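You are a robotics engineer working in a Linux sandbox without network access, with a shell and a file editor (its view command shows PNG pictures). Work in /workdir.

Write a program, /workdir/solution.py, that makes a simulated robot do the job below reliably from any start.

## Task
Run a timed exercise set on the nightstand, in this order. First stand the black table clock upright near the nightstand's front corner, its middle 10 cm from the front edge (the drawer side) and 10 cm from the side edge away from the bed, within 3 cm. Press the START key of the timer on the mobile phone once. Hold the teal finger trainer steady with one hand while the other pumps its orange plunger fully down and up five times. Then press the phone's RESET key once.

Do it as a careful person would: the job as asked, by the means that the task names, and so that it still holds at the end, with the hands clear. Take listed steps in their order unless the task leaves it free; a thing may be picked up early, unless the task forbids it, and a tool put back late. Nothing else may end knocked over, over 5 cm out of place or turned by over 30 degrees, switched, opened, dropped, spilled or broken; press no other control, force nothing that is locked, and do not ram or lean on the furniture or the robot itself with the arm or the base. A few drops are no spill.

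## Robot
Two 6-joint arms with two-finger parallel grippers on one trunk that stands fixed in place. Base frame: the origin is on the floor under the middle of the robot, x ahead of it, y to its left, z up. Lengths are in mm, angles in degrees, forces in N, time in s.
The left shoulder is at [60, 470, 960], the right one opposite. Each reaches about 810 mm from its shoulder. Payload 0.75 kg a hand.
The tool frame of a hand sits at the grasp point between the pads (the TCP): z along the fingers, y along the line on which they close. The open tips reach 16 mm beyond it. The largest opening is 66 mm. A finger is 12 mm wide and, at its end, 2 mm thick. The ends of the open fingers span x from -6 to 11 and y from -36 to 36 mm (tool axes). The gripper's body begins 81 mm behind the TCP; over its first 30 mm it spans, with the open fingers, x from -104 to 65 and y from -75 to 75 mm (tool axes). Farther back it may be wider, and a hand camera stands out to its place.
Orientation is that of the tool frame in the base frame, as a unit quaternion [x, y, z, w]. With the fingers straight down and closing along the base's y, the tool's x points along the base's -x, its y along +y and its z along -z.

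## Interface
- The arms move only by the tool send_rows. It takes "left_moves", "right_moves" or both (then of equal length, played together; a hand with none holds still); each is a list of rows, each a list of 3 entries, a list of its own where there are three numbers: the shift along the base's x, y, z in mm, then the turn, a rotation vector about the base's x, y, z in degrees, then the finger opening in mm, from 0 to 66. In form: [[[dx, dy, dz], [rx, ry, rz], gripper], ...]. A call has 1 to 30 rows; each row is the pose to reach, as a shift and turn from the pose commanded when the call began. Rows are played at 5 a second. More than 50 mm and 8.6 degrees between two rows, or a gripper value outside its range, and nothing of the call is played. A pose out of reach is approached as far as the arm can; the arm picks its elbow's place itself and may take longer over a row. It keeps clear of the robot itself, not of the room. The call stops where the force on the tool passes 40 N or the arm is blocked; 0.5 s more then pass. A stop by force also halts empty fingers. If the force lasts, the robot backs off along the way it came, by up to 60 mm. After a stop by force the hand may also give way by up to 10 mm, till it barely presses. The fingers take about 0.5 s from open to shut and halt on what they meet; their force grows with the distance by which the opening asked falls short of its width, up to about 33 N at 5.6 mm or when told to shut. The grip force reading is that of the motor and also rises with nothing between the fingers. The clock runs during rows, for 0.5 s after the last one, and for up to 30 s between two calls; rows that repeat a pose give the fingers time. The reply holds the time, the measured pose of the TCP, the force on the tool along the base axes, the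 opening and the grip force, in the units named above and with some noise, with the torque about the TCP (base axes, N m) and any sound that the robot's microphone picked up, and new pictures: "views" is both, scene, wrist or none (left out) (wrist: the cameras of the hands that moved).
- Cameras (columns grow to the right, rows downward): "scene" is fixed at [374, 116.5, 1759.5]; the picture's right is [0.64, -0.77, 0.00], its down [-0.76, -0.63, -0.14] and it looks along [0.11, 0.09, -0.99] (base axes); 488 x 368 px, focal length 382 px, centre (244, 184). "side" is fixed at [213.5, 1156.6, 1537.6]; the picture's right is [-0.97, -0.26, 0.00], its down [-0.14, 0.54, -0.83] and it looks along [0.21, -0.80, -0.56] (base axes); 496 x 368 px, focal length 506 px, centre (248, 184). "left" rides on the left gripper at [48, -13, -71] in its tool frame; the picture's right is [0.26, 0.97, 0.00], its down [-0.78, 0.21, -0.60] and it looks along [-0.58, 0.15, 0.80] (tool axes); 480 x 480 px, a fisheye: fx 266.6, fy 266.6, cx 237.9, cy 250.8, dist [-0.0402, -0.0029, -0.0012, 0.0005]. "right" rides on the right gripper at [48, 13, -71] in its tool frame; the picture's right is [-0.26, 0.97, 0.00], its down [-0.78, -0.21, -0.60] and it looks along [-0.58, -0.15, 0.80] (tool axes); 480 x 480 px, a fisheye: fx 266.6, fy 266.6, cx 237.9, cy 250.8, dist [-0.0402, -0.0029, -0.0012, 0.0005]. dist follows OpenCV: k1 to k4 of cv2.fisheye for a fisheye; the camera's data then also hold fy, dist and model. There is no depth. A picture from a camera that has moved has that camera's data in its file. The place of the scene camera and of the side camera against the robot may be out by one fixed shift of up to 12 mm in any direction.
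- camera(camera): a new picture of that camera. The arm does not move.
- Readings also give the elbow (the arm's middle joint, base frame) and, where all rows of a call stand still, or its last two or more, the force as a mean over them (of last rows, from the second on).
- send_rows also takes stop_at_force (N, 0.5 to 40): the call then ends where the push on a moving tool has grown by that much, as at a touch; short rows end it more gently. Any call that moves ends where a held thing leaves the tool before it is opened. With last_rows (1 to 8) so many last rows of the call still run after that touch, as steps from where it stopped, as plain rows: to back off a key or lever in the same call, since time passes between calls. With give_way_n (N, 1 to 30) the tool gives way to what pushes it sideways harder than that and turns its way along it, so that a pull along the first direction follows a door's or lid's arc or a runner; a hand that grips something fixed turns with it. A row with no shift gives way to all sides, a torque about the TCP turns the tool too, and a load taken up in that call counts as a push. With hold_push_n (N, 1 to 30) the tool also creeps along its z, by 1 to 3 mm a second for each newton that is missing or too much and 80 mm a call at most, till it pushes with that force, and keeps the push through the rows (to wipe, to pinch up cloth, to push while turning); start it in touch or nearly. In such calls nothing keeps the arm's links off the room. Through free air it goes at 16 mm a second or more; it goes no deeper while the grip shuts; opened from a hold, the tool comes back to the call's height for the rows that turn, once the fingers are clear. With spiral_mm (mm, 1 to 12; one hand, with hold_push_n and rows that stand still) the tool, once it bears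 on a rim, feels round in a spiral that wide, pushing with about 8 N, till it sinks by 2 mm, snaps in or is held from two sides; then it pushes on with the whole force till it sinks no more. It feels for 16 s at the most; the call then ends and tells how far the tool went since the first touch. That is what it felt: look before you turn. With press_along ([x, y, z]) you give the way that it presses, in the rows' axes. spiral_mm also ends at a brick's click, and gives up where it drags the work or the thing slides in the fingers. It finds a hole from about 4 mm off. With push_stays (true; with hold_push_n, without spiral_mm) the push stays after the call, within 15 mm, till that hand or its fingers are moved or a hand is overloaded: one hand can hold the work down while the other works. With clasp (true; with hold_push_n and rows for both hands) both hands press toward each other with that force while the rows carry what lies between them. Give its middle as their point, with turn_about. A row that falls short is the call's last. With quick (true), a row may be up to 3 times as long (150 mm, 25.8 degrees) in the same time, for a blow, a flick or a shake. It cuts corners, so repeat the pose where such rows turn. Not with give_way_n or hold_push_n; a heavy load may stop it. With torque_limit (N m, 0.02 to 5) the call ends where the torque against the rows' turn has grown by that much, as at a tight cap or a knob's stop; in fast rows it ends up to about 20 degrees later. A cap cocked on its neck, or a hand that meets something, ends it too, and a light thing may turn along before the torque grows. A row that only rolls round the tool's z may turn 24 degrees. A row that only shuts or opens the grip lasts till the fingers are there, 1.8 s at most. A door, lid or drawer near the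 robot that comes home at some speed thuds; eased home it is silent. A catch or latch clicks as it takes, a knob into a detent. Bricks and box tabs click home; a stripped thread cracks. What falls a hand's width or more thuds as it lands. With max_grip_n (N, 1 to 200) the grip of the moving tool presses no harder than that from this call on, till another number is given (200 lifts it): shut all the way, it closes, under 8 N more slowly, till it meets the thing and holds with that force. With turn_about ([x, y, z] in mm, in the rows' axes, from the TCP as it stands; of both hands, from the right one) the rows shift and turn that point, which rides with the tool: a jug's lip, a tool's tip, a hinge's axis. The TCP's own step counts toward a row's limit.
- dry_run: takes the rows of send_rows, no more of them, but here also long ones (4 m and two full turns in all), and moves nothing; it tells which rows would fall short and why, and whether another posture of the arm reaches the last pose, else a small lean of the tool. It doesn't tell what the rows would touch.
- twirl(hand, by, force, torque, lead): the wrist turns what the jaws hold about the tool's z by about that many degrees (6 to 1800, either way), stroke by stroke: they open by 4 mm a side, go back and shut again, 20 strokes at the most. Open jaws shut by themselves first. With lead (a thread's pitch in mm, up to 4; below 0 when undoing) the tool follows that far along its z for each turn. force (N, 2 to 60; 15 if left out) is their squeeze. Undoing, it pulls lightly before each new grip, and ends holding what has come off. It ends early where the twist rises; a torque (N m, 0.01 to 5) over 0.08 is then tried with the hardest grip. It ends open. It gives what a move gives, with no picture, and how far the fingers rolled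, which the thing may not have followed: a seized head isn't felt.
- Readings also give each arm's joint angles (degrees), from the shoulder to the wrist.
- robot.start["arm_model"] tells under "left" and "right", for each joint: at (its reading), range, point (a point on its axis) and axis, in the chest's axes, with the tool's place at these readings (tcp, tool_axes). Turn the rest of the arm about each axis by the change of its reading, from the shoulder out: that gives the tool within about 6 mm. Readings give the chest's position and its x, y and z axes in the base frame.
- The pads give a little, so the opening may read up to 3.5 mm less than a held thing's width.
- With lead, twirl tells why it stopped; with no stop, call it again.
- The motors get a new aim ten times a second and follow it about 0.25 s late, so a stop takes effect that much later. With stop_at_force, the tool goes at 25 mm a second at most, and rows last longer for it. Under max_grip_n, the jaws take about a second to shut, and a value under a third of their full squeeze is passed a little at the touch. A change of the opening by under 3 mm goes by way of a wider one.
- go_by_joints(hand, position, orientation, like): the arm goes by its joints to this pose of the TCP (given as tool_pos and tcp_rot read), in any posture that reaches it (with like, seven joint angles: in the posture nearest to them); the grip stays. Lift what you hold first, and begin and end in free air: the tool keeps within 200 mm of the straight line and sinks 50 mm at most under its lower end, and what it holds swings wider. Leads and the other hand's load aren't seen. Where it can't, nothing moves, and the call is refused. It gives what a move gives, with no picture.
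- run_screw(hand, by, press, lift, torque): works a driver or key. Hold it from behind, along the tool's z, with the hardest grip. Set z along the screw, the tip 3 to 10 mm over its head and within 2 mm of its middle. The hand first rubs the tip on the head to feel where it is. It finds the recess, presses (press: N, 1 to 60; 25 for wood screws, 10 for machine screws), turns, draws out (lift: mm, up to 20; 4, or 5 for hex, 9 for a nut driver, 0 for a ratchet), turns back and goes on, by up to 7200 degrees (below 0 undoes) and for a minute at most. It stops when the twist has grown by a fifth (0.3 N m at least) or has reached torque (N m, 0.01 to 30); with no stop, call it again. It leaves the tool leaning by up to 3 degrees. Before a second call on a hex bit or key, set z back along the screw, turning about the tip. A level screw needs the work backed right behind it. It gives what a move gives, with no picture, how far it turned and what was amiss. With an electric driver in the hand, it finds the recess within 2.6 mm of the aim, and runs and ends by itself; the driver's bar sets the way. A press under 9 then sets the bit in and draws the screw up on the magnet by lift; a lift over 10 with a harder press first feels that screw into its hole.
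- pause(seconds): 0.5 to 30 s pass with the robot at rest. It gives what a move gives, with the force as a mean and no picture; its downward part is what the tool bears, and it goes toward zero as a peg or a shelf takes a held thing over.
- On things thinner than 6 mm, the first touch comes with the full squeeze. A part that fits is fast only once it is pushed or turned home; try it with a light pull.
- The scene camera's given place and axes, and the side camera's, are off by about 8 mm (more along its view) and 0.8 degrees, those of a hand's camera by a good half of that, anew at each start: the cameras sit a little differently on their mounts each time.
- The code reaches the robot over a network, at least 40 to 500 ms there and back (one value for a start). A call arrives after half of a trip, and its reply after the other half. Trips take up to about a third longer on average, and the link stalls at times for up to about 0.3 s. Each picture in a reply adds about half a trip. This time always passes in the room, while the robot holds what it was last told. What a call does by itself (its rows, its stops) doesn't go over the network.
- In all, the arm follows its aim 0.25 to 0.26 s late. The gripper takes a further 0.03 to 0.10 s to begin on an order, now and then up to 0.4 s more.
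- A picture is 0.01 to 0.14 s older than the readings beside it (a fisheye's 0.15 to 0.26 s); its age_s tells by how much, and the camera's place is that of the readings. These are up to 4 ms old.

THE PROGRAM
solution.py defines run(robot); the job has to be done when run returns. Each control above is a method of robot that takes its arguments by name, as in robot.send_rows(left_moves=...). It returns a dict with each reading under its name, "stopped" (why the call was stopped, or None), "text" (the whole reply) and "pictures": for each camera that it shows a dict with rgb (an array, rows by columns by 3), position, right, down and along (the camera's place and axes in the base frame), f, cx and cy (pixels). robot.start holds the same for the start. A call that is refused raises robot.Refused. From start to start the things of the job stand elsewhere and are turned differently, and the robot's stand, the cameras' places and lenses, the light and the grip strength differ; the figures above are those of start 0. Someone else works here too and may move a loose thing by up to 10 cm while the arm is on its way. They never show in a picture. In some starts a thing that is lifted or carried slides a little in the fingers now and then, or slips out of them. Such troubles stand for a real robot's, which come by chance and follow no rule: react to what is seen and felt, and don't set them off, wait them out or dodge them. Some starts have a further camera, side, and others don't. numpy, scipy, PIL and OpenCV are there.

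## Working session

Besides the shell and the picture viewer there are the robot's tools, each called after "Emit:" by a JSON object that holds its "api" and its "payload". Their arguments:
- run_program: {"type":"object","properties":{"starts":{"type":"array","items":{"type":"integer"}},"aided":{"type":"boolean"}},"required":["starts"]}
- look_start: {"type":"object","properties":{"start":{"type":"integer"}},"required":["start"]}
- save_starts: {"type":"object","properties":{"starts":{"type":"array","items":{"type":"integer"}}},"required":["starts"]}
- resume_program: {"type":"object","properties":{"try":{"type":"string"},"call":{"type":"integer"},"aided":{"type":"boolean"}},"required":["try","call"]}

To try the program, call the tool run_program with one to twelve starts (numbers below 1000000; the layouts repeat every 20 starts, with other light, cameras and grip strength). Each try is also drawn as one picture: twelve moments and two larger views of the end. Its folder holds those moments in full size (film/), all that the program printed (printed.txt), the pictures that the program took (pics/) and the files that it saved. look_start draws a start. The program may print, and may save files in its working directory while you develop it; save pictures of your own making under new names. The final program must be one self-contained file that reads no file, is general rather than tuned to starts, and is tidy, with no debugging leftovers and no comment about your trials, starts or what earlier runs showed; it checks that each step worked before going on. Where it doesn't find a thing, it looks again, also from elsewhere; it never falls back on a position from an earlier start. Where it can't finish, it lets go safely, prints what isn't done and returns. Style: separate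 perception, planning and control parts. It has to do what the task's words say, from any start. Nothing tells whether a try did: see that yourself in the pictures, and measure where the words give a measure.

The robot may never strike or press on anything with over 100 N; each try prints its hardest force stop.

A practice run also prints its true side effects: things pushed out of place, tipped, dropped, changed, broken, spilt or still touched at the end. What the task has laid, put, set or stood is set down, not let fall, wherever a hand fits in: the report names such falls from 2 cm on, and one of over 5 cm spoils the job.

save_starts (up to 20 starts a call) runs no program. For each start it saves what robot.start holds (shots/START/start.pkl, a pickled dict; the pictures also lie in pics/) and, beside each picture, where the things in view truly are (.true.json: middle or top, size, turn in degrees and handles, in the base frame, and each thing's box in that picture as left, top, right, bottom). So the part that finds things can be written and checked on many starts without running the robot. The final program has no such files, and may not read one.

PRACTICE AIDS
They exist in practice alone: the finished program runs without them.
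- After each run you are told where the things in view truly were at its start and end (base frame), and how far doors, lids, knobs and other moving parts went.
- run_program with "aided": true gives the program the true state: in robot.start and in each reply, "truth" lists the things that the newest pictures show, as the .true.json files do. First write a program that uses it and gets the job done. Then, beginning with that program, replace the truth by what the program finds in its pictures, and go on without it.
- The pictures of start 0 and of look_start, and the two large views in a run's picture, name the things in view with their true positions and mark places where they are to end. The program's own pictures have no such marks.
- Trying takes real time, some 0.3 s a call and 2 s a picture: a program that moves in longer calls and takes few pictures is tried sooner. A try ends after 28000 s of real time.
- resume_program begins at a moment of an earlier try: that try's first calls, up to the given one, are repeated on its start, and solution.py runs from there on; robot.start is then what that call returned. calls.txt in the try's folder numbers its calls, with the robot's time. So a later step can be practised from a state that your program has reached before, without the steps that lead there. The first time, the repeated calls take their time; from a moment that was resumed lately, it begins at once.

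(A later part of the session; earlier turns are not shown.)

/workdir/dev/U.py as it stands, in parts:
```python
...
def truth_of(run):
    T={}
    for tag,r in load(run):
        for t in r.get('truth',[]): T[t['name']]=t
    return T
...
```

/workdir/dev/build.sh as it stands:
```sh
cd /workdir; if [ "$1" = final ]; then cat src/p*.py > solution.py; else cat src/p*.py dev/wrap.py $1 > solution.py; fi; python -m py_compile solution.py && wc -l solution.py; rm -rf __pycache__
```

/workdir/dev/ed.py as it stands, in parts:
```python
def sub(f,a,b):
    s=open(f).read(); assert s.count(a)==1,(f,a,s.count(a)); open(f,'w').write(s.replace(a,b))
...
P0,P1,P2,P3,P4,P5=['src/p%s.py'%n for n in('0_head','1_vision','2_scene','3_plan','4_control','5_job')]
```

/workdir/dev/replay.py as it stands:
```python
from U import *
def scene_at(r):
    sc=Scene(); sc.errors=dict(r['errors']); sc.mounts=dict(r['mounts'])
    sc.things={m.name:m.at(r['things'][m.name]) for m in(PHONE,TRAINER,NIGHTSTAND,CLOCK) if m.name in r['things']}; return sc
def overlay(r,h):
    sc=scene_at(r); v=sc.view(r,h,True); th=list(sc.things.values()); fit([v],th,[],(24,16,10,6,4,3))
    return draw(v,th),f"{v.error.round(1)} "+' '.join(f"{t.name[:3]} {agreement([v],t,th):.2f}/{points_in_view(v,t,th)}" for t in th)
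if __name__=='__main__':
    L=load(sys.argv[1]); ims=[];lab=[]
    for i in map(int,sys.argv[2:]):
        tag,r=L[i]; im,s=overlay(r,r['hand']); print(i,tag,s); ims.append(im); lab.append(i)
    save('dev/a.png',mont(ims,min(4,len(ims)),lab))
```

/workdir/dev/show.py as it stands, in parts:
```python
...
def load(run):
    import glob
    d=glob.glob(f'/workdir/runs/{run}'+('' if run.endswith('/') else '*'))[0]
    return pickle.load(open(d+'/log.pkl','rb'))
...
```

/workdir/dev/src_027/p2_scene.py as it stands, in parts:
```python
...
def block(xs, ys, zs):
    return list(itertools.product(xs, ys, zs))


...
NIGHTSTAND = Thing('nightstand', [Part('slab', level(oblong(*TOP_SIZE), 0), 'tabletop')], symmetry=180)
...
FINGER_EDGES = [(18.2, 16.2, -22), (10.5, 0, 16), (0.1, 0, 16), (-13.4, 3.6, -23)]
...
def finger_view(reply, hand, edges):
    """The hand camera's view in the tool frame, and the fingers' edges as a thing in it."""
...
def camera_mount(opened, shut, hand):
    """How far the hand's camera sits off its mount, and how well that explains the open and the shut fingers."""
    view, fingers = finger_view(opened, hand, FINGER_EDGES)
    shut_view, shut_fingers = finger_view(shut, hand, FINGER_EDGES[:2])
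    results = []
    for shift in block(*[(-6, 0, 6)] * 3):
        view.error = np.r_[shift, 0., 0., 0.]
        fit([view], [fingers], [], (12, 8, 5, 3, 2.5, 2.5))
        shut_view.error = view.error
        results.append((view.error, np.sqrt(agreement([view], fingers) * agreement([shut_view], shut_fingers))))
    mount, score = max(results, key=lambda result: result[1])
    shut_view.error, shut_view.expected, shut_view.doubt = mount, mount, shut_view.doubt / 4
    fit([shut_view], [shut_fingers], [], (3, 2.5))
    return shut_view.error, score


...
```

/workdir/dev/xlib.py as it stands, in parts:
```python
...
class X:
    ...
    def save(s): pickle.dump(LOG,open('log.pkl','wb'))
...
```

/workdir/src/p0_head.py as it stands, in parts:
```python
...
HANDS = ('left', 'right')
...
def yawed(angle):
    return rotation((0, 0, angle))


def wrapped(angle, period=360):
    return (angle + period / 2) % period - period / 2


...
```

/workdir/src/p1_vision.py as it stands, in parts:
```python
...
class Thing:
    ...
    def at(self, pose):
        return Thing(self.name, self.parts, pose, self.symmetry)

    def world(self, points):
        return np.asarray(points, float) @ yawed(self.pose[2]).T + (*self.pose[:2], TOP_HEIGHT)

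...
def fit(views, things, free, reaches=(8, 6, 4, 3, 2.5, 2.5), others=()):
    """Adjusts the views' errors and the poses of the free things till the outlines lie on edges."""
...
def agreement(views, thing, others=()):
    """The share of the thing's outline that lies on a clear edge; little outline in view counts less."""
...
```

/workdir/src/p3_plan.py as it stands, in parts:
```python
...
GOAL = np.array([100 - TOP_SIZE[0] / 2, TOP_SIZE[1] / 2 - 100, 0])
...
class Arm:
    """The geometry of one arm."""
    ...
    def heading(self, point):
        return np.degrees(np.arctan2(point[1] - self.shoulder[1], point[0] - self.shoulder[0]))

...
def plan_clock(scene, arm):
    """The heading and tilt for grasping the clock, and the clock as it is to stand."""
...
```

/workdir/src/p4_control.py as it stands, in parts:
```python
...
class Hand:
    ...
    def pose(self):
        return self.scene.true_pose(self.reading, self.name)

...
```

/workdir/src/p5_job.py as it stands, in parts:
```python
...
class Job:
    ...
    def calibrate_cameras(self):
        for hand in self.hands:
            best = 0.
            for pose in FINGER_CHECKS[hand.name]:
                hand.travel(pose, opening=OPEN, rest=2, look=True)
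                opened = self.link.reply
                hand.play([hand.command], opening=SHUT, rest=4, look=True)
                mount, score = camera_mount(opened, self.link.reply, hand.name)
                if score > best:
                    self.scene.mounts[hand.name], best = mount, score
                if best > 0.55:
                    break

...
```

View /workdir/dev/a.png

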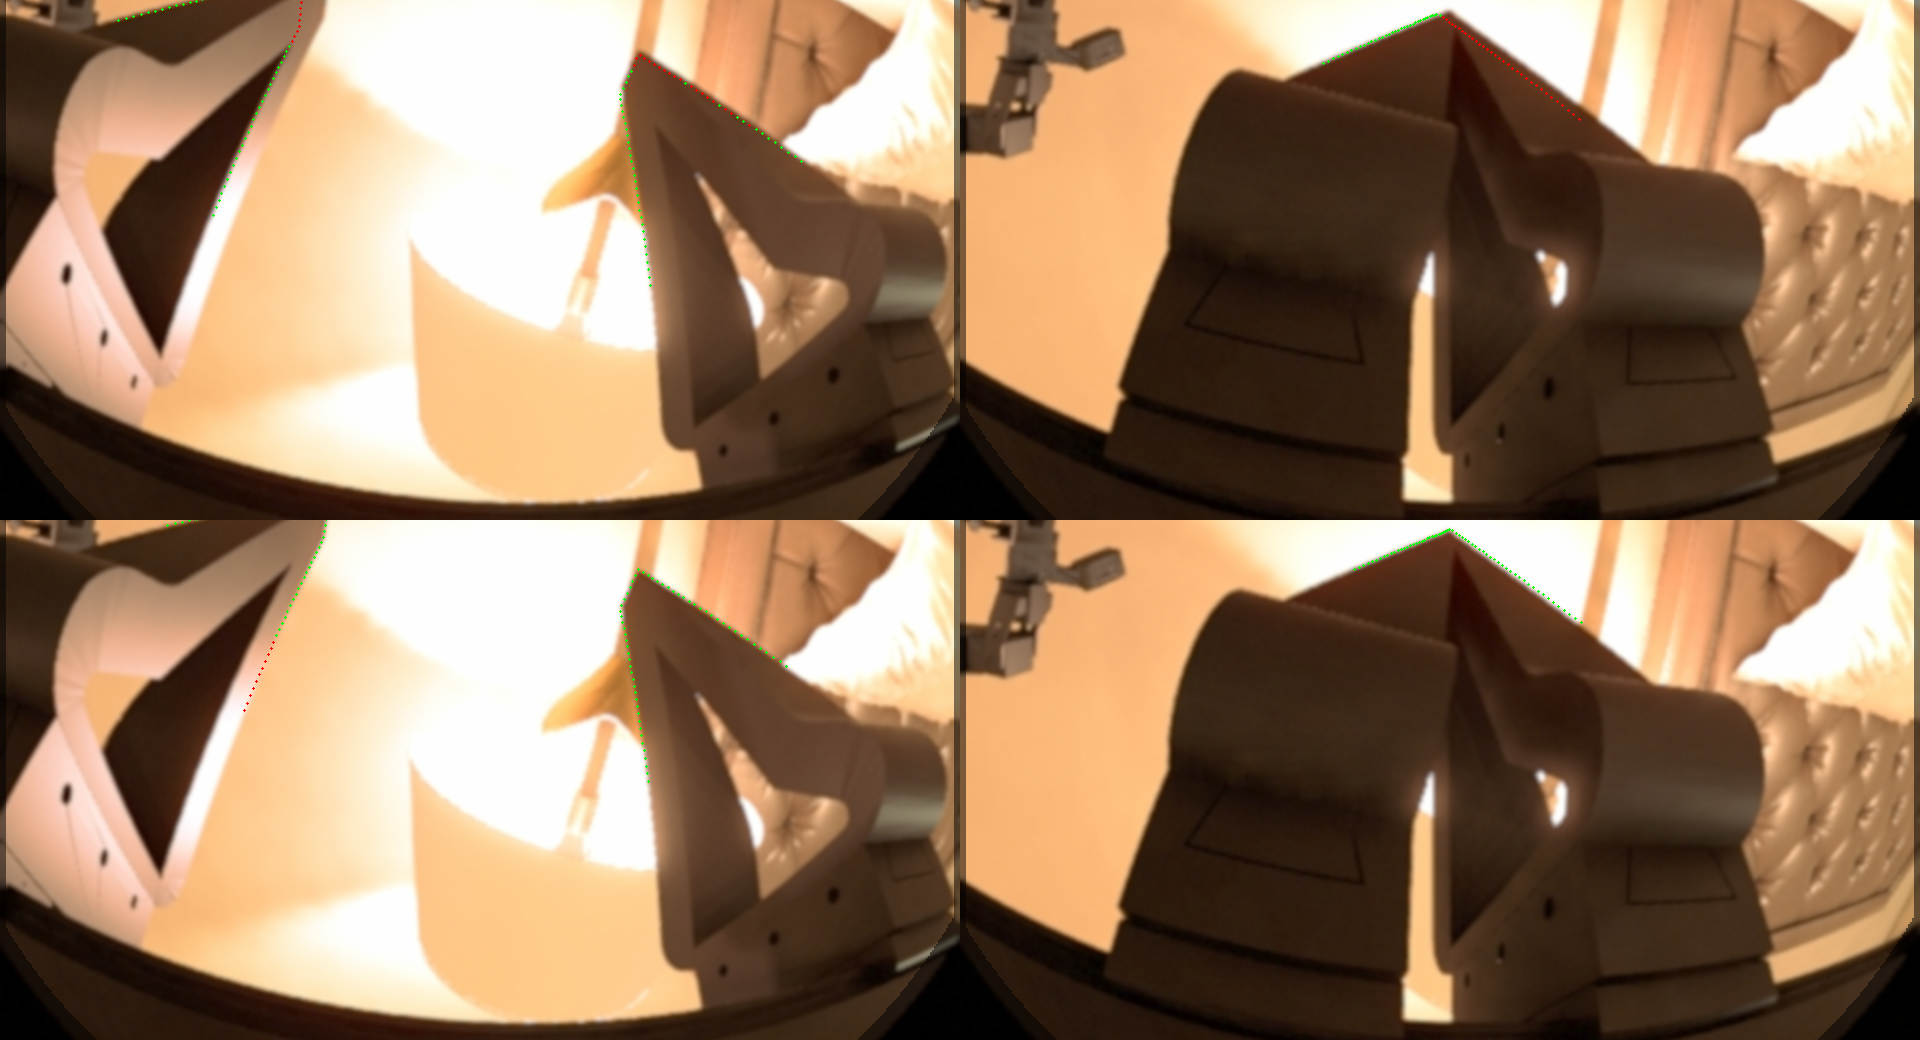

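```bash
cd /workdir && cat > dev/tmount2.py <<'E'
from rep import *
import time
def cm(o,s,h,starts):
    view, fingers = finger_view(o, h, FINGER_EDGES)
    sv, sf = finger_view(s, h, FINGER_EDGES[:2])
    res=[]
    for shift in starts:
        view.error=np.r_[shift,0.,0,0]
        fit([view],[fingers],[],(12,8,5,3,2.5,2.5) if starts is not fine else (8,5,3,2.5,2.5)); sv.error=view.error
        res.append((np.sqrt(agreement([view],fingers)*agreement([sv],sf)),view.error))
    res.sort(key=lambda r:-r[0]); b=res[0]
    n=sum(np.linalg.norm(e[:3]-b[1][:3])<1 for _,e in res)
    second=max([sc for sc,e in res if np.linalg.norm(e[:3]-b[1][:3])>2],default=0)
    return b[0],b[1],n,second
old=block(*[(-6,0,6)]*3); wide=block(*[(-12,-6,0,6,12)]*3); fine=block((-8,-4,0,4,8),(-6,-2,2,6),(-12,-6,0,6,12))
for a in sys.argv[1:]:
  for d in sorted(glob.glob(f'runs/{a}*')):
    run=d[5:]+'/'; L=load(run)
    for h in HANDS:
        idx=[i for i,(t,r) in enumerate(L) if 'calibrate' in t and r.get('pictures') and r['hand']==h]
        o,s=L[idx[0]][1],L[idx[1]][1]; out=[]; t0=time.time()
        R=[cm(o,s,h,st) for st in (old,wide,fine)]
        print(run,h[0],len(idx),' | '.join('%.2f n%d sec%.2f d%.1f'%(r[0],r[2],r[3],np.linalg.norm(r[1][:3]-R[1][1][:3])) for r in R),R[1][1][:3].round(1),'%.0fs'%(time.time()-t0),flush=True)
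E
(python dev/tmount2.py 030 028 > /tmp/a.txt &  python dev/tmount2.py 029 026 > /tmp/b.txt; wait); cat /tmp/a.txt /tmp/b.txt
```

```text
030_start15/ l 2 0.78 n10 sec0.52 d0.0 | 0.78 n18 sec0.52 d0.0 | 0.78 n15 sec0.67 d0.0 [-2.4  0.2 -2.9] 2s
030_start15/ r 2 0.74 n5 sec0.59 d0.0 | 0.74 n15 sec0.59 d0.0 | 0.74 n21 sec0.59 d0.0 [ 4.4  2.2 -2. ] 2s
030_start24/ l 2 0.80 n4 sec0.59 d0.0 | 0.80 n8 sec0.59 d0.0 | 0.80 n9 sec0.66 d0.0 [ 2.4 -2.2 -6.6] 2s
030_start24/ r 2 0.79 n12 sec0.48 d0.5 | 0.79 n30 sec0.48 d0.0 | 0.79 n41 sec0.52 d0.5 [-0.3 -1.2  1.6] 2s
030_start33/ l 2 0.79 n13 sec0.70 d0.0 | 0.79 n22 sec0.71 d0.0 | 0.79 n17 sec0.71 d0.0 [-3.   1.9  4.2] 2s
030_start33/ r 2 0.74 n5 sec0.53 d0.0 | 0.74 n10 sec0.55 d0.0 | 0.74 n9 sec0.56 d0.0 [-4.   0.7 10.1] 2s
030_start39/ l 2 0.77 n8 sec0.58 d0.3 | 0.77 n17 sec0.74 d0.0 | 0.77 n17 sec0.58 d0.3 [-1.   1.3 -3.3] 2s
030_start39/ r 2 0.78 n7 sec0.44 d0.0 | 0.78 n21 sec0.44 d0.0 | 0.78 n21 sec0.44 d0.0 [ 5.   0.6 -1. ] 2s
030_start41/ l 2 0.81 n12 sec0.59 d0.0 | 0.81 n21 sec0.59 d0.0 | 0.81 n19 sec0.58 d0.0 [-2.5  1.8  8.2] 2s
030_start41/ r 2 0.80 n16 sec0.52 d0.0 | 0.80 n29 sec0.52 d0.0 | 0.80 n28 sec0.55 d0.0 [-2. -2.  4.] 2s
030_start42/ l 2 0.78 n3 sec0.43 d0.0 | 0.78 n8 sec0.54 d0.0 | 0.79 n9 sec0.54 d0.2 [ 7.3  2.7 -4.9] 2s
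030_start42/ r 2 0.81 n9 sec0.53 d0.0 | 0.81 n25 sec0.53 d0.0 | 0.81 n33 sec0.53 d0.0 [1.7 0.3 0.2] 2s
030_start44/ l 2 0.79 n10 sec0.56 d0.0 | 0.79 n21 sec0.60 d0.0 | 0.79 n19 sec0.60 d0.0 [-4.9 -0.3  5. ] 2s
030_start44/ r 2 0.77 n4 sec0.44 d0.0 | 0.77 n11 sec0.60 d0.0 | 0.79 n19 sec0.60 d0.3 [ 4.4 -1.8 -5.4] 2s
030_start45/ l 2 0.61 n13 sec0.45 d8.7 | 0.75 n4 sec0.61 d0.0 | 0.75 n6 sec0.61 d0.0 [  3.6  -1.4 -10.5] 2s
030_start45/ r 2 0.78 n9 sec0.61 d0.0 | 0.78 n17 sec0.61 d0.0 | 0.78 n23 sec0.61 d0.0 [-2.  -0.4 -1.7] 2s
030_start46/ l 2 0.72 n10 sec0.46 d0.0 | 0.72 n19 sec0.50 d0.0 | 0.72 n15 sec0.50 d0.0 [-1.6  3.4  7.2] 2s
030_start46/ r 2 0.75 n3 sec0.59 d0.0 | 0.75 n16 sec0.59 d0.0 | 0.75 n10 sec0.59 d0.0 [ 6.1  6.3 -2.4] 2s
030_start47/ l 2 0.78 n2 sec0.57 d0.0 | 0.78 n4 sec0.57 d0.0 | 0.78 n5 sec0.57 d0.0 [ 1.9 -0.3 -9.3] 2s
030_start47/ r 2 0.82 n10 sec0.62 d0.0 | 0.82 n19 sec0.62 d0.0 | 0.82 n20 sec0.62 d0.0 [-4.3 -3.2 -0.1] 2s
028_start12/ l 2 0.80 n4 sec0.57 d0.0 | 0.80 n8 sec0.57 d0.0 | 0.80 n10 sec0.57 d0.0 [-0.4  2.7 -6.7] 2s
028_start12/ r 2 0.80 n13 sec0.63 d0.0 | 0.80 n24 sec0.63 d0.0 | 0.80 n25 sec0.63 d0.0 [-2.6 -2.6  4.1] 2s
028_start15/ l 2 0.80 n11 sec0.54 d0.0 | 0.80 n20 sec0.56 d0.0 | 0.80 n16 sec0.56 d0.0 [-2.3  0.2 -2.9] 2s
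028_start15/ r 2 0.73 n7 sec0.56 d0.0 | 0.73 n17 sec0.64 d0.0 | 0.73 n21 sec0.57 d0.0 [ 4.5  2.  -2.1] 2s
028_start21/ l 2 0.80 n11 sec0.28 d0.0 | 0.80 n25 sec0.31 d0.0 | 0.80 n27 sec0.47 d0.0 [2.4 3.4 1.2] 2s
028_start21/ r 2 0.78 n7 sec0.61 d0.0 | 0.78 n21 sec0.61 d0.0 | 0.78 n21 sec0.61 d0.0 [-8.3 -0.7 -0.3] 2s
028_start22/ l 2 0.77 n10 sec0.59 d0.0 | 0.77 n23 sec0.59 d0.0 | 0.77 n18 sec0.58 d0.0 [-2.  -2.1  0.4] 2s
028_start22/ r 2 0.58 n4 sec0.30 d7.7 | 0.72 n7 sec0.58 d0.0 | 0.72 n4 sec0.60 d0.0 [10.3  3.1 -6.3] 2s
028_start23/ l 2 0.79 n5 sec0.45 d0.0 | 0.79 n16 sec0.45 d0.0 | 0.79 n15 sec0.45 d0.0 [ 5.8  4.1 -1.2] 2s
028_start23/ r 2 0.77 n11 sec0.64 d0.0 | 0.77 n25 sec0.64 d0.0 | 0.77 n26 sec0.64 d0.0 [-1.   4.2  1.4] 2s
028_start24/ l 2 0.80 n4 sec0.59 d0.0 | 0.80 n8 sec0.59 d0.0 | 0.80 n9 sec0.66 d0.0 [ 2.4 -2.2 -6.6] 2s
028_start24/ r 2 0.78 n14 sec0.54 d0.0 | 0.78 n31 sec0.54 d0.0 | 0.78 n42 sec0.54 d0.0 [-0.  -1.1  1.6] 2s
028_start25/ l 2 0.80 n11 sec0.58 d0.0 | 0.80 n22 sec0.58 d0.0 | 0.80 n24 sec0.58 d0.0 [-2.8 -1.7  0.4] 2s
028_start25/ r 2 0.78 n3 sec0.61 d0.0 | 0.78 n6 sec0.61 d0.0 | 0.78 n10 sec0.61 d0.0 [ 2.8  4.6 -9.2] 2s
028_start26/ l 2 0.76 n10 sec0.60 d0.0 | 0.76 n22 sec0.60 d0.0 | 0.78 n24 sec0.68 d0.3 [1.2 1.4 1.2] 2s
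028_start26/ r 2 0.73 n2 sec0.59 d0.0 | 0.73 n11 sec0.59 d0.0 | 0.73 n5 sec0.60 d0.0 [ 9.1  5.8 -4.7] 2s
028_start27/ l 2 0.78 n10 sec0.14 d0.0 | 0.78 n23 sec0.33 d0.0 | 0.78 n16 sec0.15 d0.0 [1.1 7.9 1.3] 2s
028_start27/ r 2 0.76 n6 sec0.57 d0.0 | 0.76 n19 sec0.57 d0.0 | 0.76 n23 sec0.57 d0.0 [ 3.8  3.1 -1.1] 2s
028_start28/ l 2 0.78 n8 sec0.57 d0.0 | 0.78 n21 sec0.64 d0.0 | 0.78 n21 sec0.64 d0.0 [ 2.9 -0.   3.1] 2s
028_start28/ r 2 0.79 n9 sec0.50 d0.0 | 0.79 n16 sec0.50 d0.0 | 0.80 n19 sec0.50 d0.0 [-2.9 -3.2  4.7] 2s
029_start29/ l 2 0.77 n4 sec0.51 d0.0 | 0.77 n9 sec0.51 d0.0 | 0.77 n13 sec0.51 d0.0 [ 2.7  3.7 -5.3] 2s
029_start29/ r 2 0.74 n3 sec0.45 d0.0 | 0.74 n5 sec0.45 d0.0 | 0.74 n6 sec0.45 d0.0 [-2.2  1.3 12.2] 2s
029_start30/ l 2 0.75 n4 sec0.58 d0.0 | 0.75 n11 sec0.58 d0.0 | 0.75 n12 sec0.58 d0.0 [ 5.6 -0.9 -4.3] 2s
029_start30/ r 2 0.75 n1 sec0.56 d0.0 | 0.75 n10 sec0.56 d0.0 | 0.75 n4 sec0.56 d0.0 [11.1  5.4 -1.1] 2s
029_start31/ l 2 0.75 n8 sec0.56 d0.0 | 0.75 n23 sec0.56 d0.0 | 0.75 n24 sec0.56 d0.1 [ 3.5 -0.6 -1.9] 2s
029_start31/ r 2 0.79 n5 sec0.52 d0.0 | 0.79 n18 sec0.52 d0.0 | 0.79 n17 sec0.52 d0.0 [ 5.3  0.1 -1.8] 2s
029_start32/ l 2 0.77 n13 sec0.56 d0.0 | 0.77 n29 sec0.56 d0.0 | 0.77 n32 sec0.56 d0.0 [-0.7  0.8 -0.6] 2s
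029_start32/ r 2 0.75 n6 sec0.55 d0.0 | 0.75 n17 sec0.55 d0.0 | 0.75 n16 sec0.55 d0.0 [ 5.2  1.7 -4.2] 2s
029_start33/ l 2 0.79 n13 sec0.70 d0.0 | 0.79 n22 sec0.71 d0.0 | 0.79 n17 sec0.71 d0.0 [-3.   1.9  4.2] 2s
029_start33/ r 2 0.77 n5 sec0.48 d0.0 | 0.77 n10 sec0.50 d0.0 | 0.77 n10 sec0.60 d0.0 [-4.   0.7 10.1] 2s
029_start34/ l 2 0.79 n12 sec0.46 d0.0 | 0.79 n27 sec0.58 d0.0 | 0.79 n22 sec0.59 d0.0 [ 0. -1.  6.] 2s
029_start34/ r 2 0.79 n6 sec0.57 d0.0 | 0.79 n20 sec0.57 d0.0 | 0.79 n15 sec0.57 d0.0 [ 4.3  5.3 -3.5] 2s
029_start35/ l 2 0.74 n7 sec0.48 d0.5 | 0.75 n20 sec0.71 d0.0 | 0.74 n17 sec0.71 d0.5 [ 4.7  1.1 -1.8] 2s
029_start35/ r 2 0.72 n6 sec0.52 d0.0 | 0.72 n14 sec0.52 d0.0 | 0.72 n19 sec0.52 d0.0 [ 3.5 -3.1  1.3] 2s
029_start36/ l 2 0.81 n8 sec0.49 d0.0 | 0.81 n14 sec0.60 d0.0 | 0.81 n18 sec0.63 d0.0 [-5.1  5.2 -0.9] 2s
029_start36/ r 2 0.77 n14 sec0.14 d0.0 | 0.77 n30 sec0.60 d0.0 | 0.77 n16 sec0.60 d0.0 [ 0.  -2.3  6.9] 2s
029_start37/ l 2 0.73 n3 sec0.61 d0.0 | 0.73 n8 sec0.61 d0.0 | 0.73 n7 sec0.61 d0.0 [ 4.2 -3.2 -7.3] 2s
029_start37/ r 2 0.74 n11 sec0.56 d0.0 | 0.74 n27 sec0.66 d0.0 | 0.74 n32 sec0.56 d0.0 [1.  3.5 4.1] 2s
029_start38/ l 2 0.74 n10 sec0.42 d0.0 | 0.74 n24 sec0.43 d0.0 | 0.74 n15 sec0.45 d0.0 [ 0.9 -1.2  7.4] 2s
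029_start38/ r 2 0.82 n11 sec0.58 d0.0 | 0.82 n21 sec0.58 d0.0 | 0.82 n32 sec0.74 d0.0 [-4.7  3.2  1.5] 2s
029_start40/ l 2 0.78 n3 sec0.61 d0.0 | 0.78 n6 sec0.61 d0.0 | 0.78 n6 sec0.61 d0.0 [ 3.4  1.2 -9.7] 2s
029_start40/ r 2 0.78 n11 sec0.48 d0.0 | 0.78 n18 sec0.48 d0.0 | 0.80 n30 sec0.48 d0.4 [-0.3 -3.1  0.4] 2s
029_start43/ l 2 0.79 n3 sec0.58 d0.0 | 0.79 n5 sec0.58 d0.0 | 0.79 n5 sec0.58 d0.0 [  5.8   0.8 -11. ] 2s
029_start43/ r 2 0.81 n9 sec0.45 d0.0 | 0.81 n19 sec0.58 d0.0 | 0.81 n22 sec0.59 d0.0 [-1.3 -2.3  8.3] 2s
026_start1/ l 2 0.77 n9 sec0.48 d0.0 | 0.77 n18 sec0.48 d0.0 | 0.77 n9 sec0.49 d0.0 [-4.8  0.4 10. ] 2s
026_start1/ r 2 0.78 n10 sec0.48 d0.1 | 0.78 n25 sec0.48 d0.0 | 0.78 n43 sec0.49 d0.1 [-2.4  2.2  2. ] 2s
026_start19/ l 2 0.78 n10 sec0.21 d0.0 | 0.78 n22 sec0.62 d0.0 | 0.78 n22 sec0.62 d0.1 [-6.8 -0.4  3. ] 2s
026_start19/ r 2 0.77 n4 sec0.53 d0.0 | 0.77 n8 sec0.55 d0.0 | 0.78 n13 sec0.61 d0.2 [ 4.   3.6 -7.6] 2s
026_start2/ l 2 0.76 n10 sec0.58 d0.0 | 0.76 n20 sec0.58 d0.0 | 0.76 n23 sec0.60 d0.0 [ 1.   0.6 -2.3] 2s
026_start2/ r 2 0.73 n8 sec0.45 d0.0 | 0.73 n22 sec0.45 d0.0 | 0.73 n23 sec0.49 d0.0 [ 4.1  1.6 -0.1] 2s
026_start3/ l 2 0.71 n11 sec0.55 d0.0 | 0.71 n23 sec0.55 d0.0 | 0.71 n18 sec0.56 d0.0 [-1.8 -0.8  1.7] 2s
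026_start3/ r 2 0.81 n8 sec0.69 d0.0 | 0.81 n17 sec0.69 d0.0 | 0.82 n25 sec0.69 d0.0 [-0.2 -3.6  4.5] 2s
026_start5/ l 2 0.76 n5 sec0.55 d0.0 | 0.76 n20 sec0.55 d0.0 | 0.76 n17 sec0.55 d0.0 [ 3.4 -4.7  2.8] 2s
026_start5/ r 2 0.81 n8 sec0.59 d0.0 | 0.81 n15 sec0.60 d0.0 | 0.81 n20 sec0.60 d0.0 [-0.  -0.3 -2.9] 2s
026_start6/ l 2 0.78 n6 sec0.57 d0.0 | 0.78 n12 sec0.57 d0.0 | 0.78 n14 sec0.58 d0.1 [-5.4  3.7 -5.7] 2s
026_start6/ r 2 0.77 n11 sec0.47 d0.0 | 0.77 n26 sec0.51 d0.0 | 0.79 n34 sec0.47 d0.7 [1.1 1.5 0.7] 2s
```

```bash
cd /workdir && cat dev/ed.py && python - <<'E'
import sys; sys.path.insert(0,'dev')
from ed import *
sub(P2,"for shift in block(*[(-6, 0, 6)] * 3):","for shift in block(range(-12, 13, 6), range(-12, 13, 6), range(-18, 19, 6)):")
sub(P5,"if best > 0.55:","if best > 0.68:")
E
cat > dev/tclock.py <<'E'
from rep import *
for a in sys.argv[1:]:
  for d in sorted(glob.glob(f'runs/{a}*')):
    run=d[5:]+'/'; L=load(run); T=truth_of(run)
    goal=np.array(T['nightstand top']['top'][:2])+(-149,-135)
    true=np.array(T['table clock']['centre'][:2])
    g=[i for i,(t,r) in enumerate(L) if 'grasp_clock' in t]; g0=max(i for i in g if 'grasp_clock' not in L[i-1][0])
    sc=scene_at(L[g0][1]); arm=Arm(L[0][1],'right'); h,t,placed=plan_clock(sc,arm)
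    est=L[-1][1]['things']; eg=NIGHTSTAND.at(est['nightstand']).world(GOAL)[:2]
    pg=sc.things['nightstand'].world(GOAL)[:2]
    R=yawed(arm.heading(placed.pose))[:2,:2]
    print(run,'tilt',t,'true miss %.0f'%np.linalg.norm(true-goal),(true-goal).round(),'est miss',(est['clock'][:2]-eg).round(),'offset',(placed.pose[:2]-pg).round(),'goal err',(pg-goal).round(),'place err (radial,side)',((true-goal-(placed.pose[:2]-pg))@R).round(),'yaw %.0f'%wrapped(T['table clock']['yaw']-placed.pose[2],180))
E
sh dev/build.sh; python dev/tclock.py 028 029 030
```

```text
def sub(f,a,b):
    s=open(f).read(); assert s.count(a)==1,(f,a,s.count(a)); open(f,'w').write(s.replace(a,b))
def between(f,a,b,new):
    s=open(f).read(); i=s.index(a); j=s.index(b,i) if b else len(s); open(f,'w').write(s[:i]+new+s[j:])
P0,P1,P2,P3,P4,P5=['src/p%s.py'%n for n in('0_head','1_vision','2_scene','3_plan','4_control','5_job')]
1260 solution.py
028_start12/ tilt 68 true miss 4 [ 1. -4.] est miss [ -1. -10.] offset [-6.  6.] goal err [1. 5.] place err (radial,side) [ -6. -10.] yaw -4
028_start15/ tilt 68 true miss 4 [-3.  3.] est miss [-7. -2.] offset [-6.  6.] goal err [5. 3.] place err (radial,side) [-1. -4.] yaw -1
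028_start21/ tilt 68 true miss 4 [0. 4.] est miss [-2. -0.] offset [-6.  6.] goal err [1. 6.] place err (radial,side) [ 1. -6.] yaw -1
028_start22/ tilt 68 true miss 3 [2. 2.] est miss [-1. -4.] offset [-6.  6.] goal err [ 3. 13.] place err (radial,side) [ 0. -9.] yaw -1
028_start23/ tilt 38 true miss 10 [10.  1.] est miss [ 7. -6.] offset [-6.  6.] goal err [-1. 12.] place err (radial,side) [  3. -16.] yaw -2
028_start24/ tilt 68 true miss 10 [ 2. 10.] est miss [0. 4.] offset [-6.  6.] goal err [6. 8.] place err (radial,side) [ 7. -5.] yaw -1
028_start25/ tilt 68 true miss 4 [2. 4.] est miss [-1. -3.] offset [-6.  6.] goal err [4. 8.] place err (radial,side) [ 2. -7.] yaw -0
028_start26/ tilt 68 true miss 12 [ 3. 12.] est miss [1. 7.] offset [-6.  6.] goal err [3. 7.] place err (radial,side) [ 9. -6.] yaw 1
028_start27/ tilt 68 true miss 9 [5. 7.] est miss [2. 1.] offset [-6.  6.] goal err [5. 8.] place err (radial,side) [ 6. -9.] yaw -0
028_start28/ tilt 68 true miss 5 [0. 5.] est miss [-1. -1.] offset [-6.  6.] goal err [-0.  7.] place err (radial,side) [ 2. -5.] yaw -1
029_start29/ tilt 65 true miss 14 [-7. 12.] est miss [-9.  5.] offset [-6.  6.] goal err [4. 8.] place err (radial,side) [5. 4.] yaw 1
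029_start30/ tilt 68 true miss 10 [-5.  9.] est miss [-8.  2.] offset [-6.  6.] goal err [ 1. 14.] place err (radial,side) [3. 1.] yaw 0
029_start31/ tilt 68 true miss 18 [-3. 18.] est miss [-5. 11.] offset [-6.  6.] goal err [4. 8.] place err (radial,side) [12.  2.] yaw 1
029_start32/ tilt 68 true miss 5 [-5.  2.] est miss [-9. -4.] offset [-6.  6.] goal err [4. 7.] place err (radial,side) [-3. -2.] yaw -2
029_start33/ tilt 68 true miss 14 [-3. 14.] est miss [-5.  9.] offset [-6.  6.] goal err [3. 8.] place err (radial,side) [9. 1.] yaw -1
029_start34/ tilt 68 true miss 18 [-9. 16.] est miss [-12.  10.] offset [-6.  6.] goal err [ 2. 10.] place err (radial,side) [8. 7.] yaw 2
029_start35/ tilt 68 true miss 14 [-5. 13.] est miss [-8.  8.] offset [-6.  6.] goal err [3. 2.] place err (radial,side) [7. 3.] yaw -0
029_start36/ tilt 62 true miss 17 [-7. 16.] est miss [-9.  9.] offset [-6.  6.] goal err [ 2. 11.] place err (radial,side) [8. 6.] yaw 1
029_start37/ tilt 68 true miss 14 [-8. 11.] est miss [-10.   7.] offset [-6.  6.] goal err [1. 7.] place err (radial,side) [4. 4.] yaw -0
029_start38/ tilt 65 true miss 8 [-4.  7.] est miss [-7.  0.] offset [-6.  6.] goal err [5. 5.] place err (radial,side) [ 2. -1.] yaw -2
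029_start40/ tilt 62 true miss 12 [-2. 12.] est miss [-5.  7.] offset [-6.  6.] goal err [3. 9.] place err (radial,side) [ 7. -0.] yaw -0
029_start43/ tilt 38 true miss 4 [2. 4.] est miss [-0. -2.] offset [-6.  6.] goal err [ 2. 11.] place err (radial,side) [ 2. -8.] yaw -1
030_start15/ tilt 68 true miss 14 [-10.  10.] est miss [-13.   4.] offset [-6.  6.] goal err [4. 3.] place err (radial,side) [2. 6.] yaw 0
030_start24/ tilt 68 true miss 18 [-7. 17.] est miss [-10.  11.] offset [-6.  6.] goal err [6. 9.] place err (radial,side) [10.  6.] yaw -0
030_start33/ tilt 68 true miss 9 [-4.  8.] est miss [-6.  3.] offset [-6.  6.] goal err [3. 8.] place err (radial,side) [ 3. -1.] yaw 0
030_start39/ tilt 44 true miss 16 [-13.   9.] est miss [-15.   4.] offset [-6.  6.] goal err [3. 4.] place err (radial,side) [-0.  8.] yaw -1
030_start41/ tilt 68 true miss 11 [-8.  7.] est miss [-10.   2.] offset [-6.  6.] goal err [0. 8.] place err (radial,side) [0. 3.] yaw 1
030_start42/ tilt 68 true miss 23 [ 3. 23.] est miss [ 1. 18.] offset [-6.  6.] goal err [0. 4.] place err (radial,side) [19. -0.] yaw -2
030_start44/ tilt 68 true miss 14 [-6. 13.] est miss [-8.  7.] offset [-6.  6.] goal err [4. 7.] place err (radial,side) [6. 4.] yaw 1
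030_start45/ tilt 68 true miss 10 [-4.  9.] est miss [-7.  3.] offset [-6.  6.] goal err [6. 5.] place err (radial,side) [4. 0.] yaw -0
030_start46/ tilt 68 true miss 16 [-2. 16.] est miss [-4. 10.] offset [-6.  6.] goal err [3. 7.] place err (radial,side) [11.  1.] yaw 0
030_start47/ tilt 68 true miss 15 [-5. 14.] est miss [-7.  7.] offset [-6.  6.] goal err [3. 9.] place err (radial,side) [8. 3.] yaw -0
```

```bash
cd /workdir && python - <<'E'
import json,glob
print(open(sorted(glob.glob('shots/0/pics/*scene*true.json'))[0]).read()[:3000] if glob.glob('shots/0/pics/*scene*true.json') else glob.glob('shots/0/*'))
E
```

```text
{"time_s": 0.0, "things": [{"name": "table clock", "centre": [538.0, -73.0, 802.0], "size": [92.0, 58.0, 135.0], "yaw": -149.0, "tilt": 0, "foot_top_z": [735.0, 870.0], "box": [323, 223, 360, 261]}, {"name": "nightstand top", "top": [559.0, 262.0, 735.0], "size": [560.0, 180.0], "yaw": -135.0}, {"name": "phone start key", "centre": [600.0, 101.0, 745.0], "handles": [[600.0, 101.0, 746.0]], "moves": "slides", "axis": [0.0, 0.0, -1.0], "now": -0.0, "shut_open": [0.0, 1.0], "box": [296, 178, 301, 187]}, {"name": "finger press trainer", "centre": [503.0, 47.0, 752.0], "size": [75.0, 95.0, 34.0], "yaw": -123.0, "tilt": 0, "foot_top_z": [735.0, 769.0], "box": [271, 205, 314, 242]}, {"name": "trainer plunger", "centre": [503.0, 47.0, 788.0], "handles": [[503.0, 47.0, 800.0]], "moves": "slides", "axis": [0.0, 0.0, -1.0], "now": -0.0, "shut_open": [0.0, 15.0], "box": [286, 214, 303, 232]}, {"name": "phone reset key", "centre": [620.0, 121.0, 745.0], "handles": [[620.0, 121.0, 746.0]], "moves": "slides", "axis": [0.0, 0.0, -1.0], "now": -0.0, "shut_open": [0.0, 1.0], "box": [294, 168, 299, 177]}, {"name": "mobile phone", "centre": [573.0, 148.0, 740.0],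 "size": [134.0, 67.0, 10.0], "yaw": -45.0, "tilt": 0, "foot_top_z": [735.0, 745.0], "box": [252, 165, 304, 195]}, {"name": "bedside lamp switch", "centre": [709.0, 197.0, 782.0], "moves": "slides", "axis": [0.0, 0.0, -1.0], "now": -0.0, "shut_open": [0.0, 4.0]}, {"name": "bedside lamp", "centre": [799.0, 177.0, 1132.0], "size": [436.0, 436.0, 794.0], "yaw": -135.0, "tilt": 0, "foot_top_z": [735.0, 1529.0], "box": [238, 0, 488, 147]}]}
```

View /workdir/start0/pics/000_scene.png

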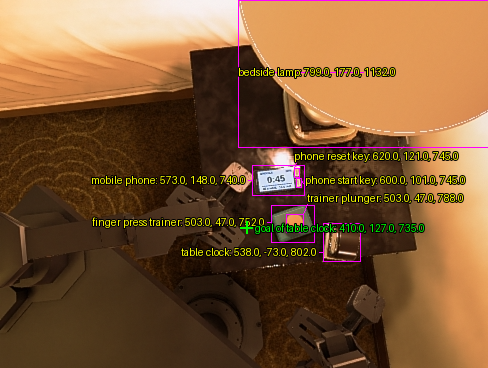

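```bash
cd /workdir && cat dev/replay.py; python - <<'E'
import sys; sys.path.insert(0,'dev')
from rep import *
L=load('030_start46/')
for i,(t,r) in enumerate(L):
    if r.get('pictures'): print(i,t[-30:],list(r['pictures']),end=' | ')
E
```

```text
from U import *
def scene_at(r):
    sc=Scene(); sc.errors=dict(r['errors']); sc.mounts=dict(r['mounts'])
    sc.things={m.name:m.at(r['things'][m.name]) for m in(PHONE,TRAINER,NIGHTSTAND,CLOCK) if m.name in r['things']}; return sc
def overlay(r,h):
    sc=scene_at(r); v=sc.view(r,h,True); th=list(sc.things.values()); fit([v],th,[],(24,16,10,6,4,3))
    return draw(v,th),f"{v.error.round(1)} "+' '.join(f"{t.name[:3]} {agreement([v],t,th):.2f}/{points_in_view(v,t,th)}" for t in th)
if __name__=='__main__':
    L=load(sys.argv[1]); ims=[];lab=[]
    for i in map(int,sys.argv[2:]):
        tag,r=L[i]; im,s=overlay(r,r['hand']); print(i,tag,s); ims.append(im); lab.append(i)
    save('dev/a.png',mont(ims,min(4,len(ims)),lab))
0 start ['scene', 'right', 'left', 'side'] | 2 calibrate_cameras/travel ['left'] | 3 calibrate_cameras ['left'] | 5 calibrate_cameras/travel ['right'] | 6 calibrate_cameras ['right'] | 11 look_around ['scene'] | 12 look_around ['right'] | 13 look_around ['left'] | 14 look_around ['side'] | 16 /move_clock/grasp_clock/travel ['right'] | 17 e_clock/move_clock/grasp_clock ['right'] | 19 e_clock/move_clock/grasp_clock ['right'] | 20 e_clock/carry_clock/lift/swing ['right'] | 21 e_clock/move_clock/carry_clock ['right'] | 22 e_clock/move_clock/carry_clock ['right'] | 28 clock/move_clock/release_clock ['right'] | 34 place_clock/look_around ['scene'] | 35 place_clock/look_around ['right'] | 36 place_clock/look_around ['left'] | 37 place_clock/look_around ['side'] | 39 prepare_exercise/hover/travel ['right'] | 40 prepare_exercise/hover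 ['right'] | 41 prepare_exercise/hover ['right'] | 43 press_key/hover/travel ['left'] | 44 press_key/hover ['left'] | 45 press_key/hover ['left'] | 46 press_key/aim/steer ['left'] | 47 press_key/aim/steer ['left'] | 48 press_key/aim/steer ['left'] | 63 press_key/lift/swing ['left'] | 64 exercise ['right'] | 68 exercise/hover/travel ['left'] | 69 exercise/hover ['left'] | 86 press_key/hover/travel ['left'] | 87 press_key/hover ['left'] | 88 press_key/hover ['left'] | 89 press_key/aim/steer ['left'] | 90 press_key/aim/steer ['left'] | 91 press_key/aim/steer ['left'] | 106 press_key/lift/swing ['left'] | 112 finish/look_around ['scene'] | 113 finish/look_around ['right'] | 114 finish/look_around ['left'] | 115 finish/look_around ['side'] | 
```

```bash
cd /workdir && python - <<'E'
import sys; sys.path.insert(0,'dev')
from rep import *
L=load('030_start46/')
ims=[]
for i,h in ((13,'left'),(21,'right'),(14,'side')):
    r=L[i][1]; im=gam(np.float32(r['pictures'][h]['rgb'])); im=cv2.resize(im,(960,960 if h!='side' else 712),interpolation=cv2.INTER_CUBIC)
    ims.append(np.pad(im,((0,960-im.shape[0]),(0,0),(0,0))))
save('dev/a.png',np.hstack([ims[0],ims[2]]))
E
```

```text
(no output)
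```

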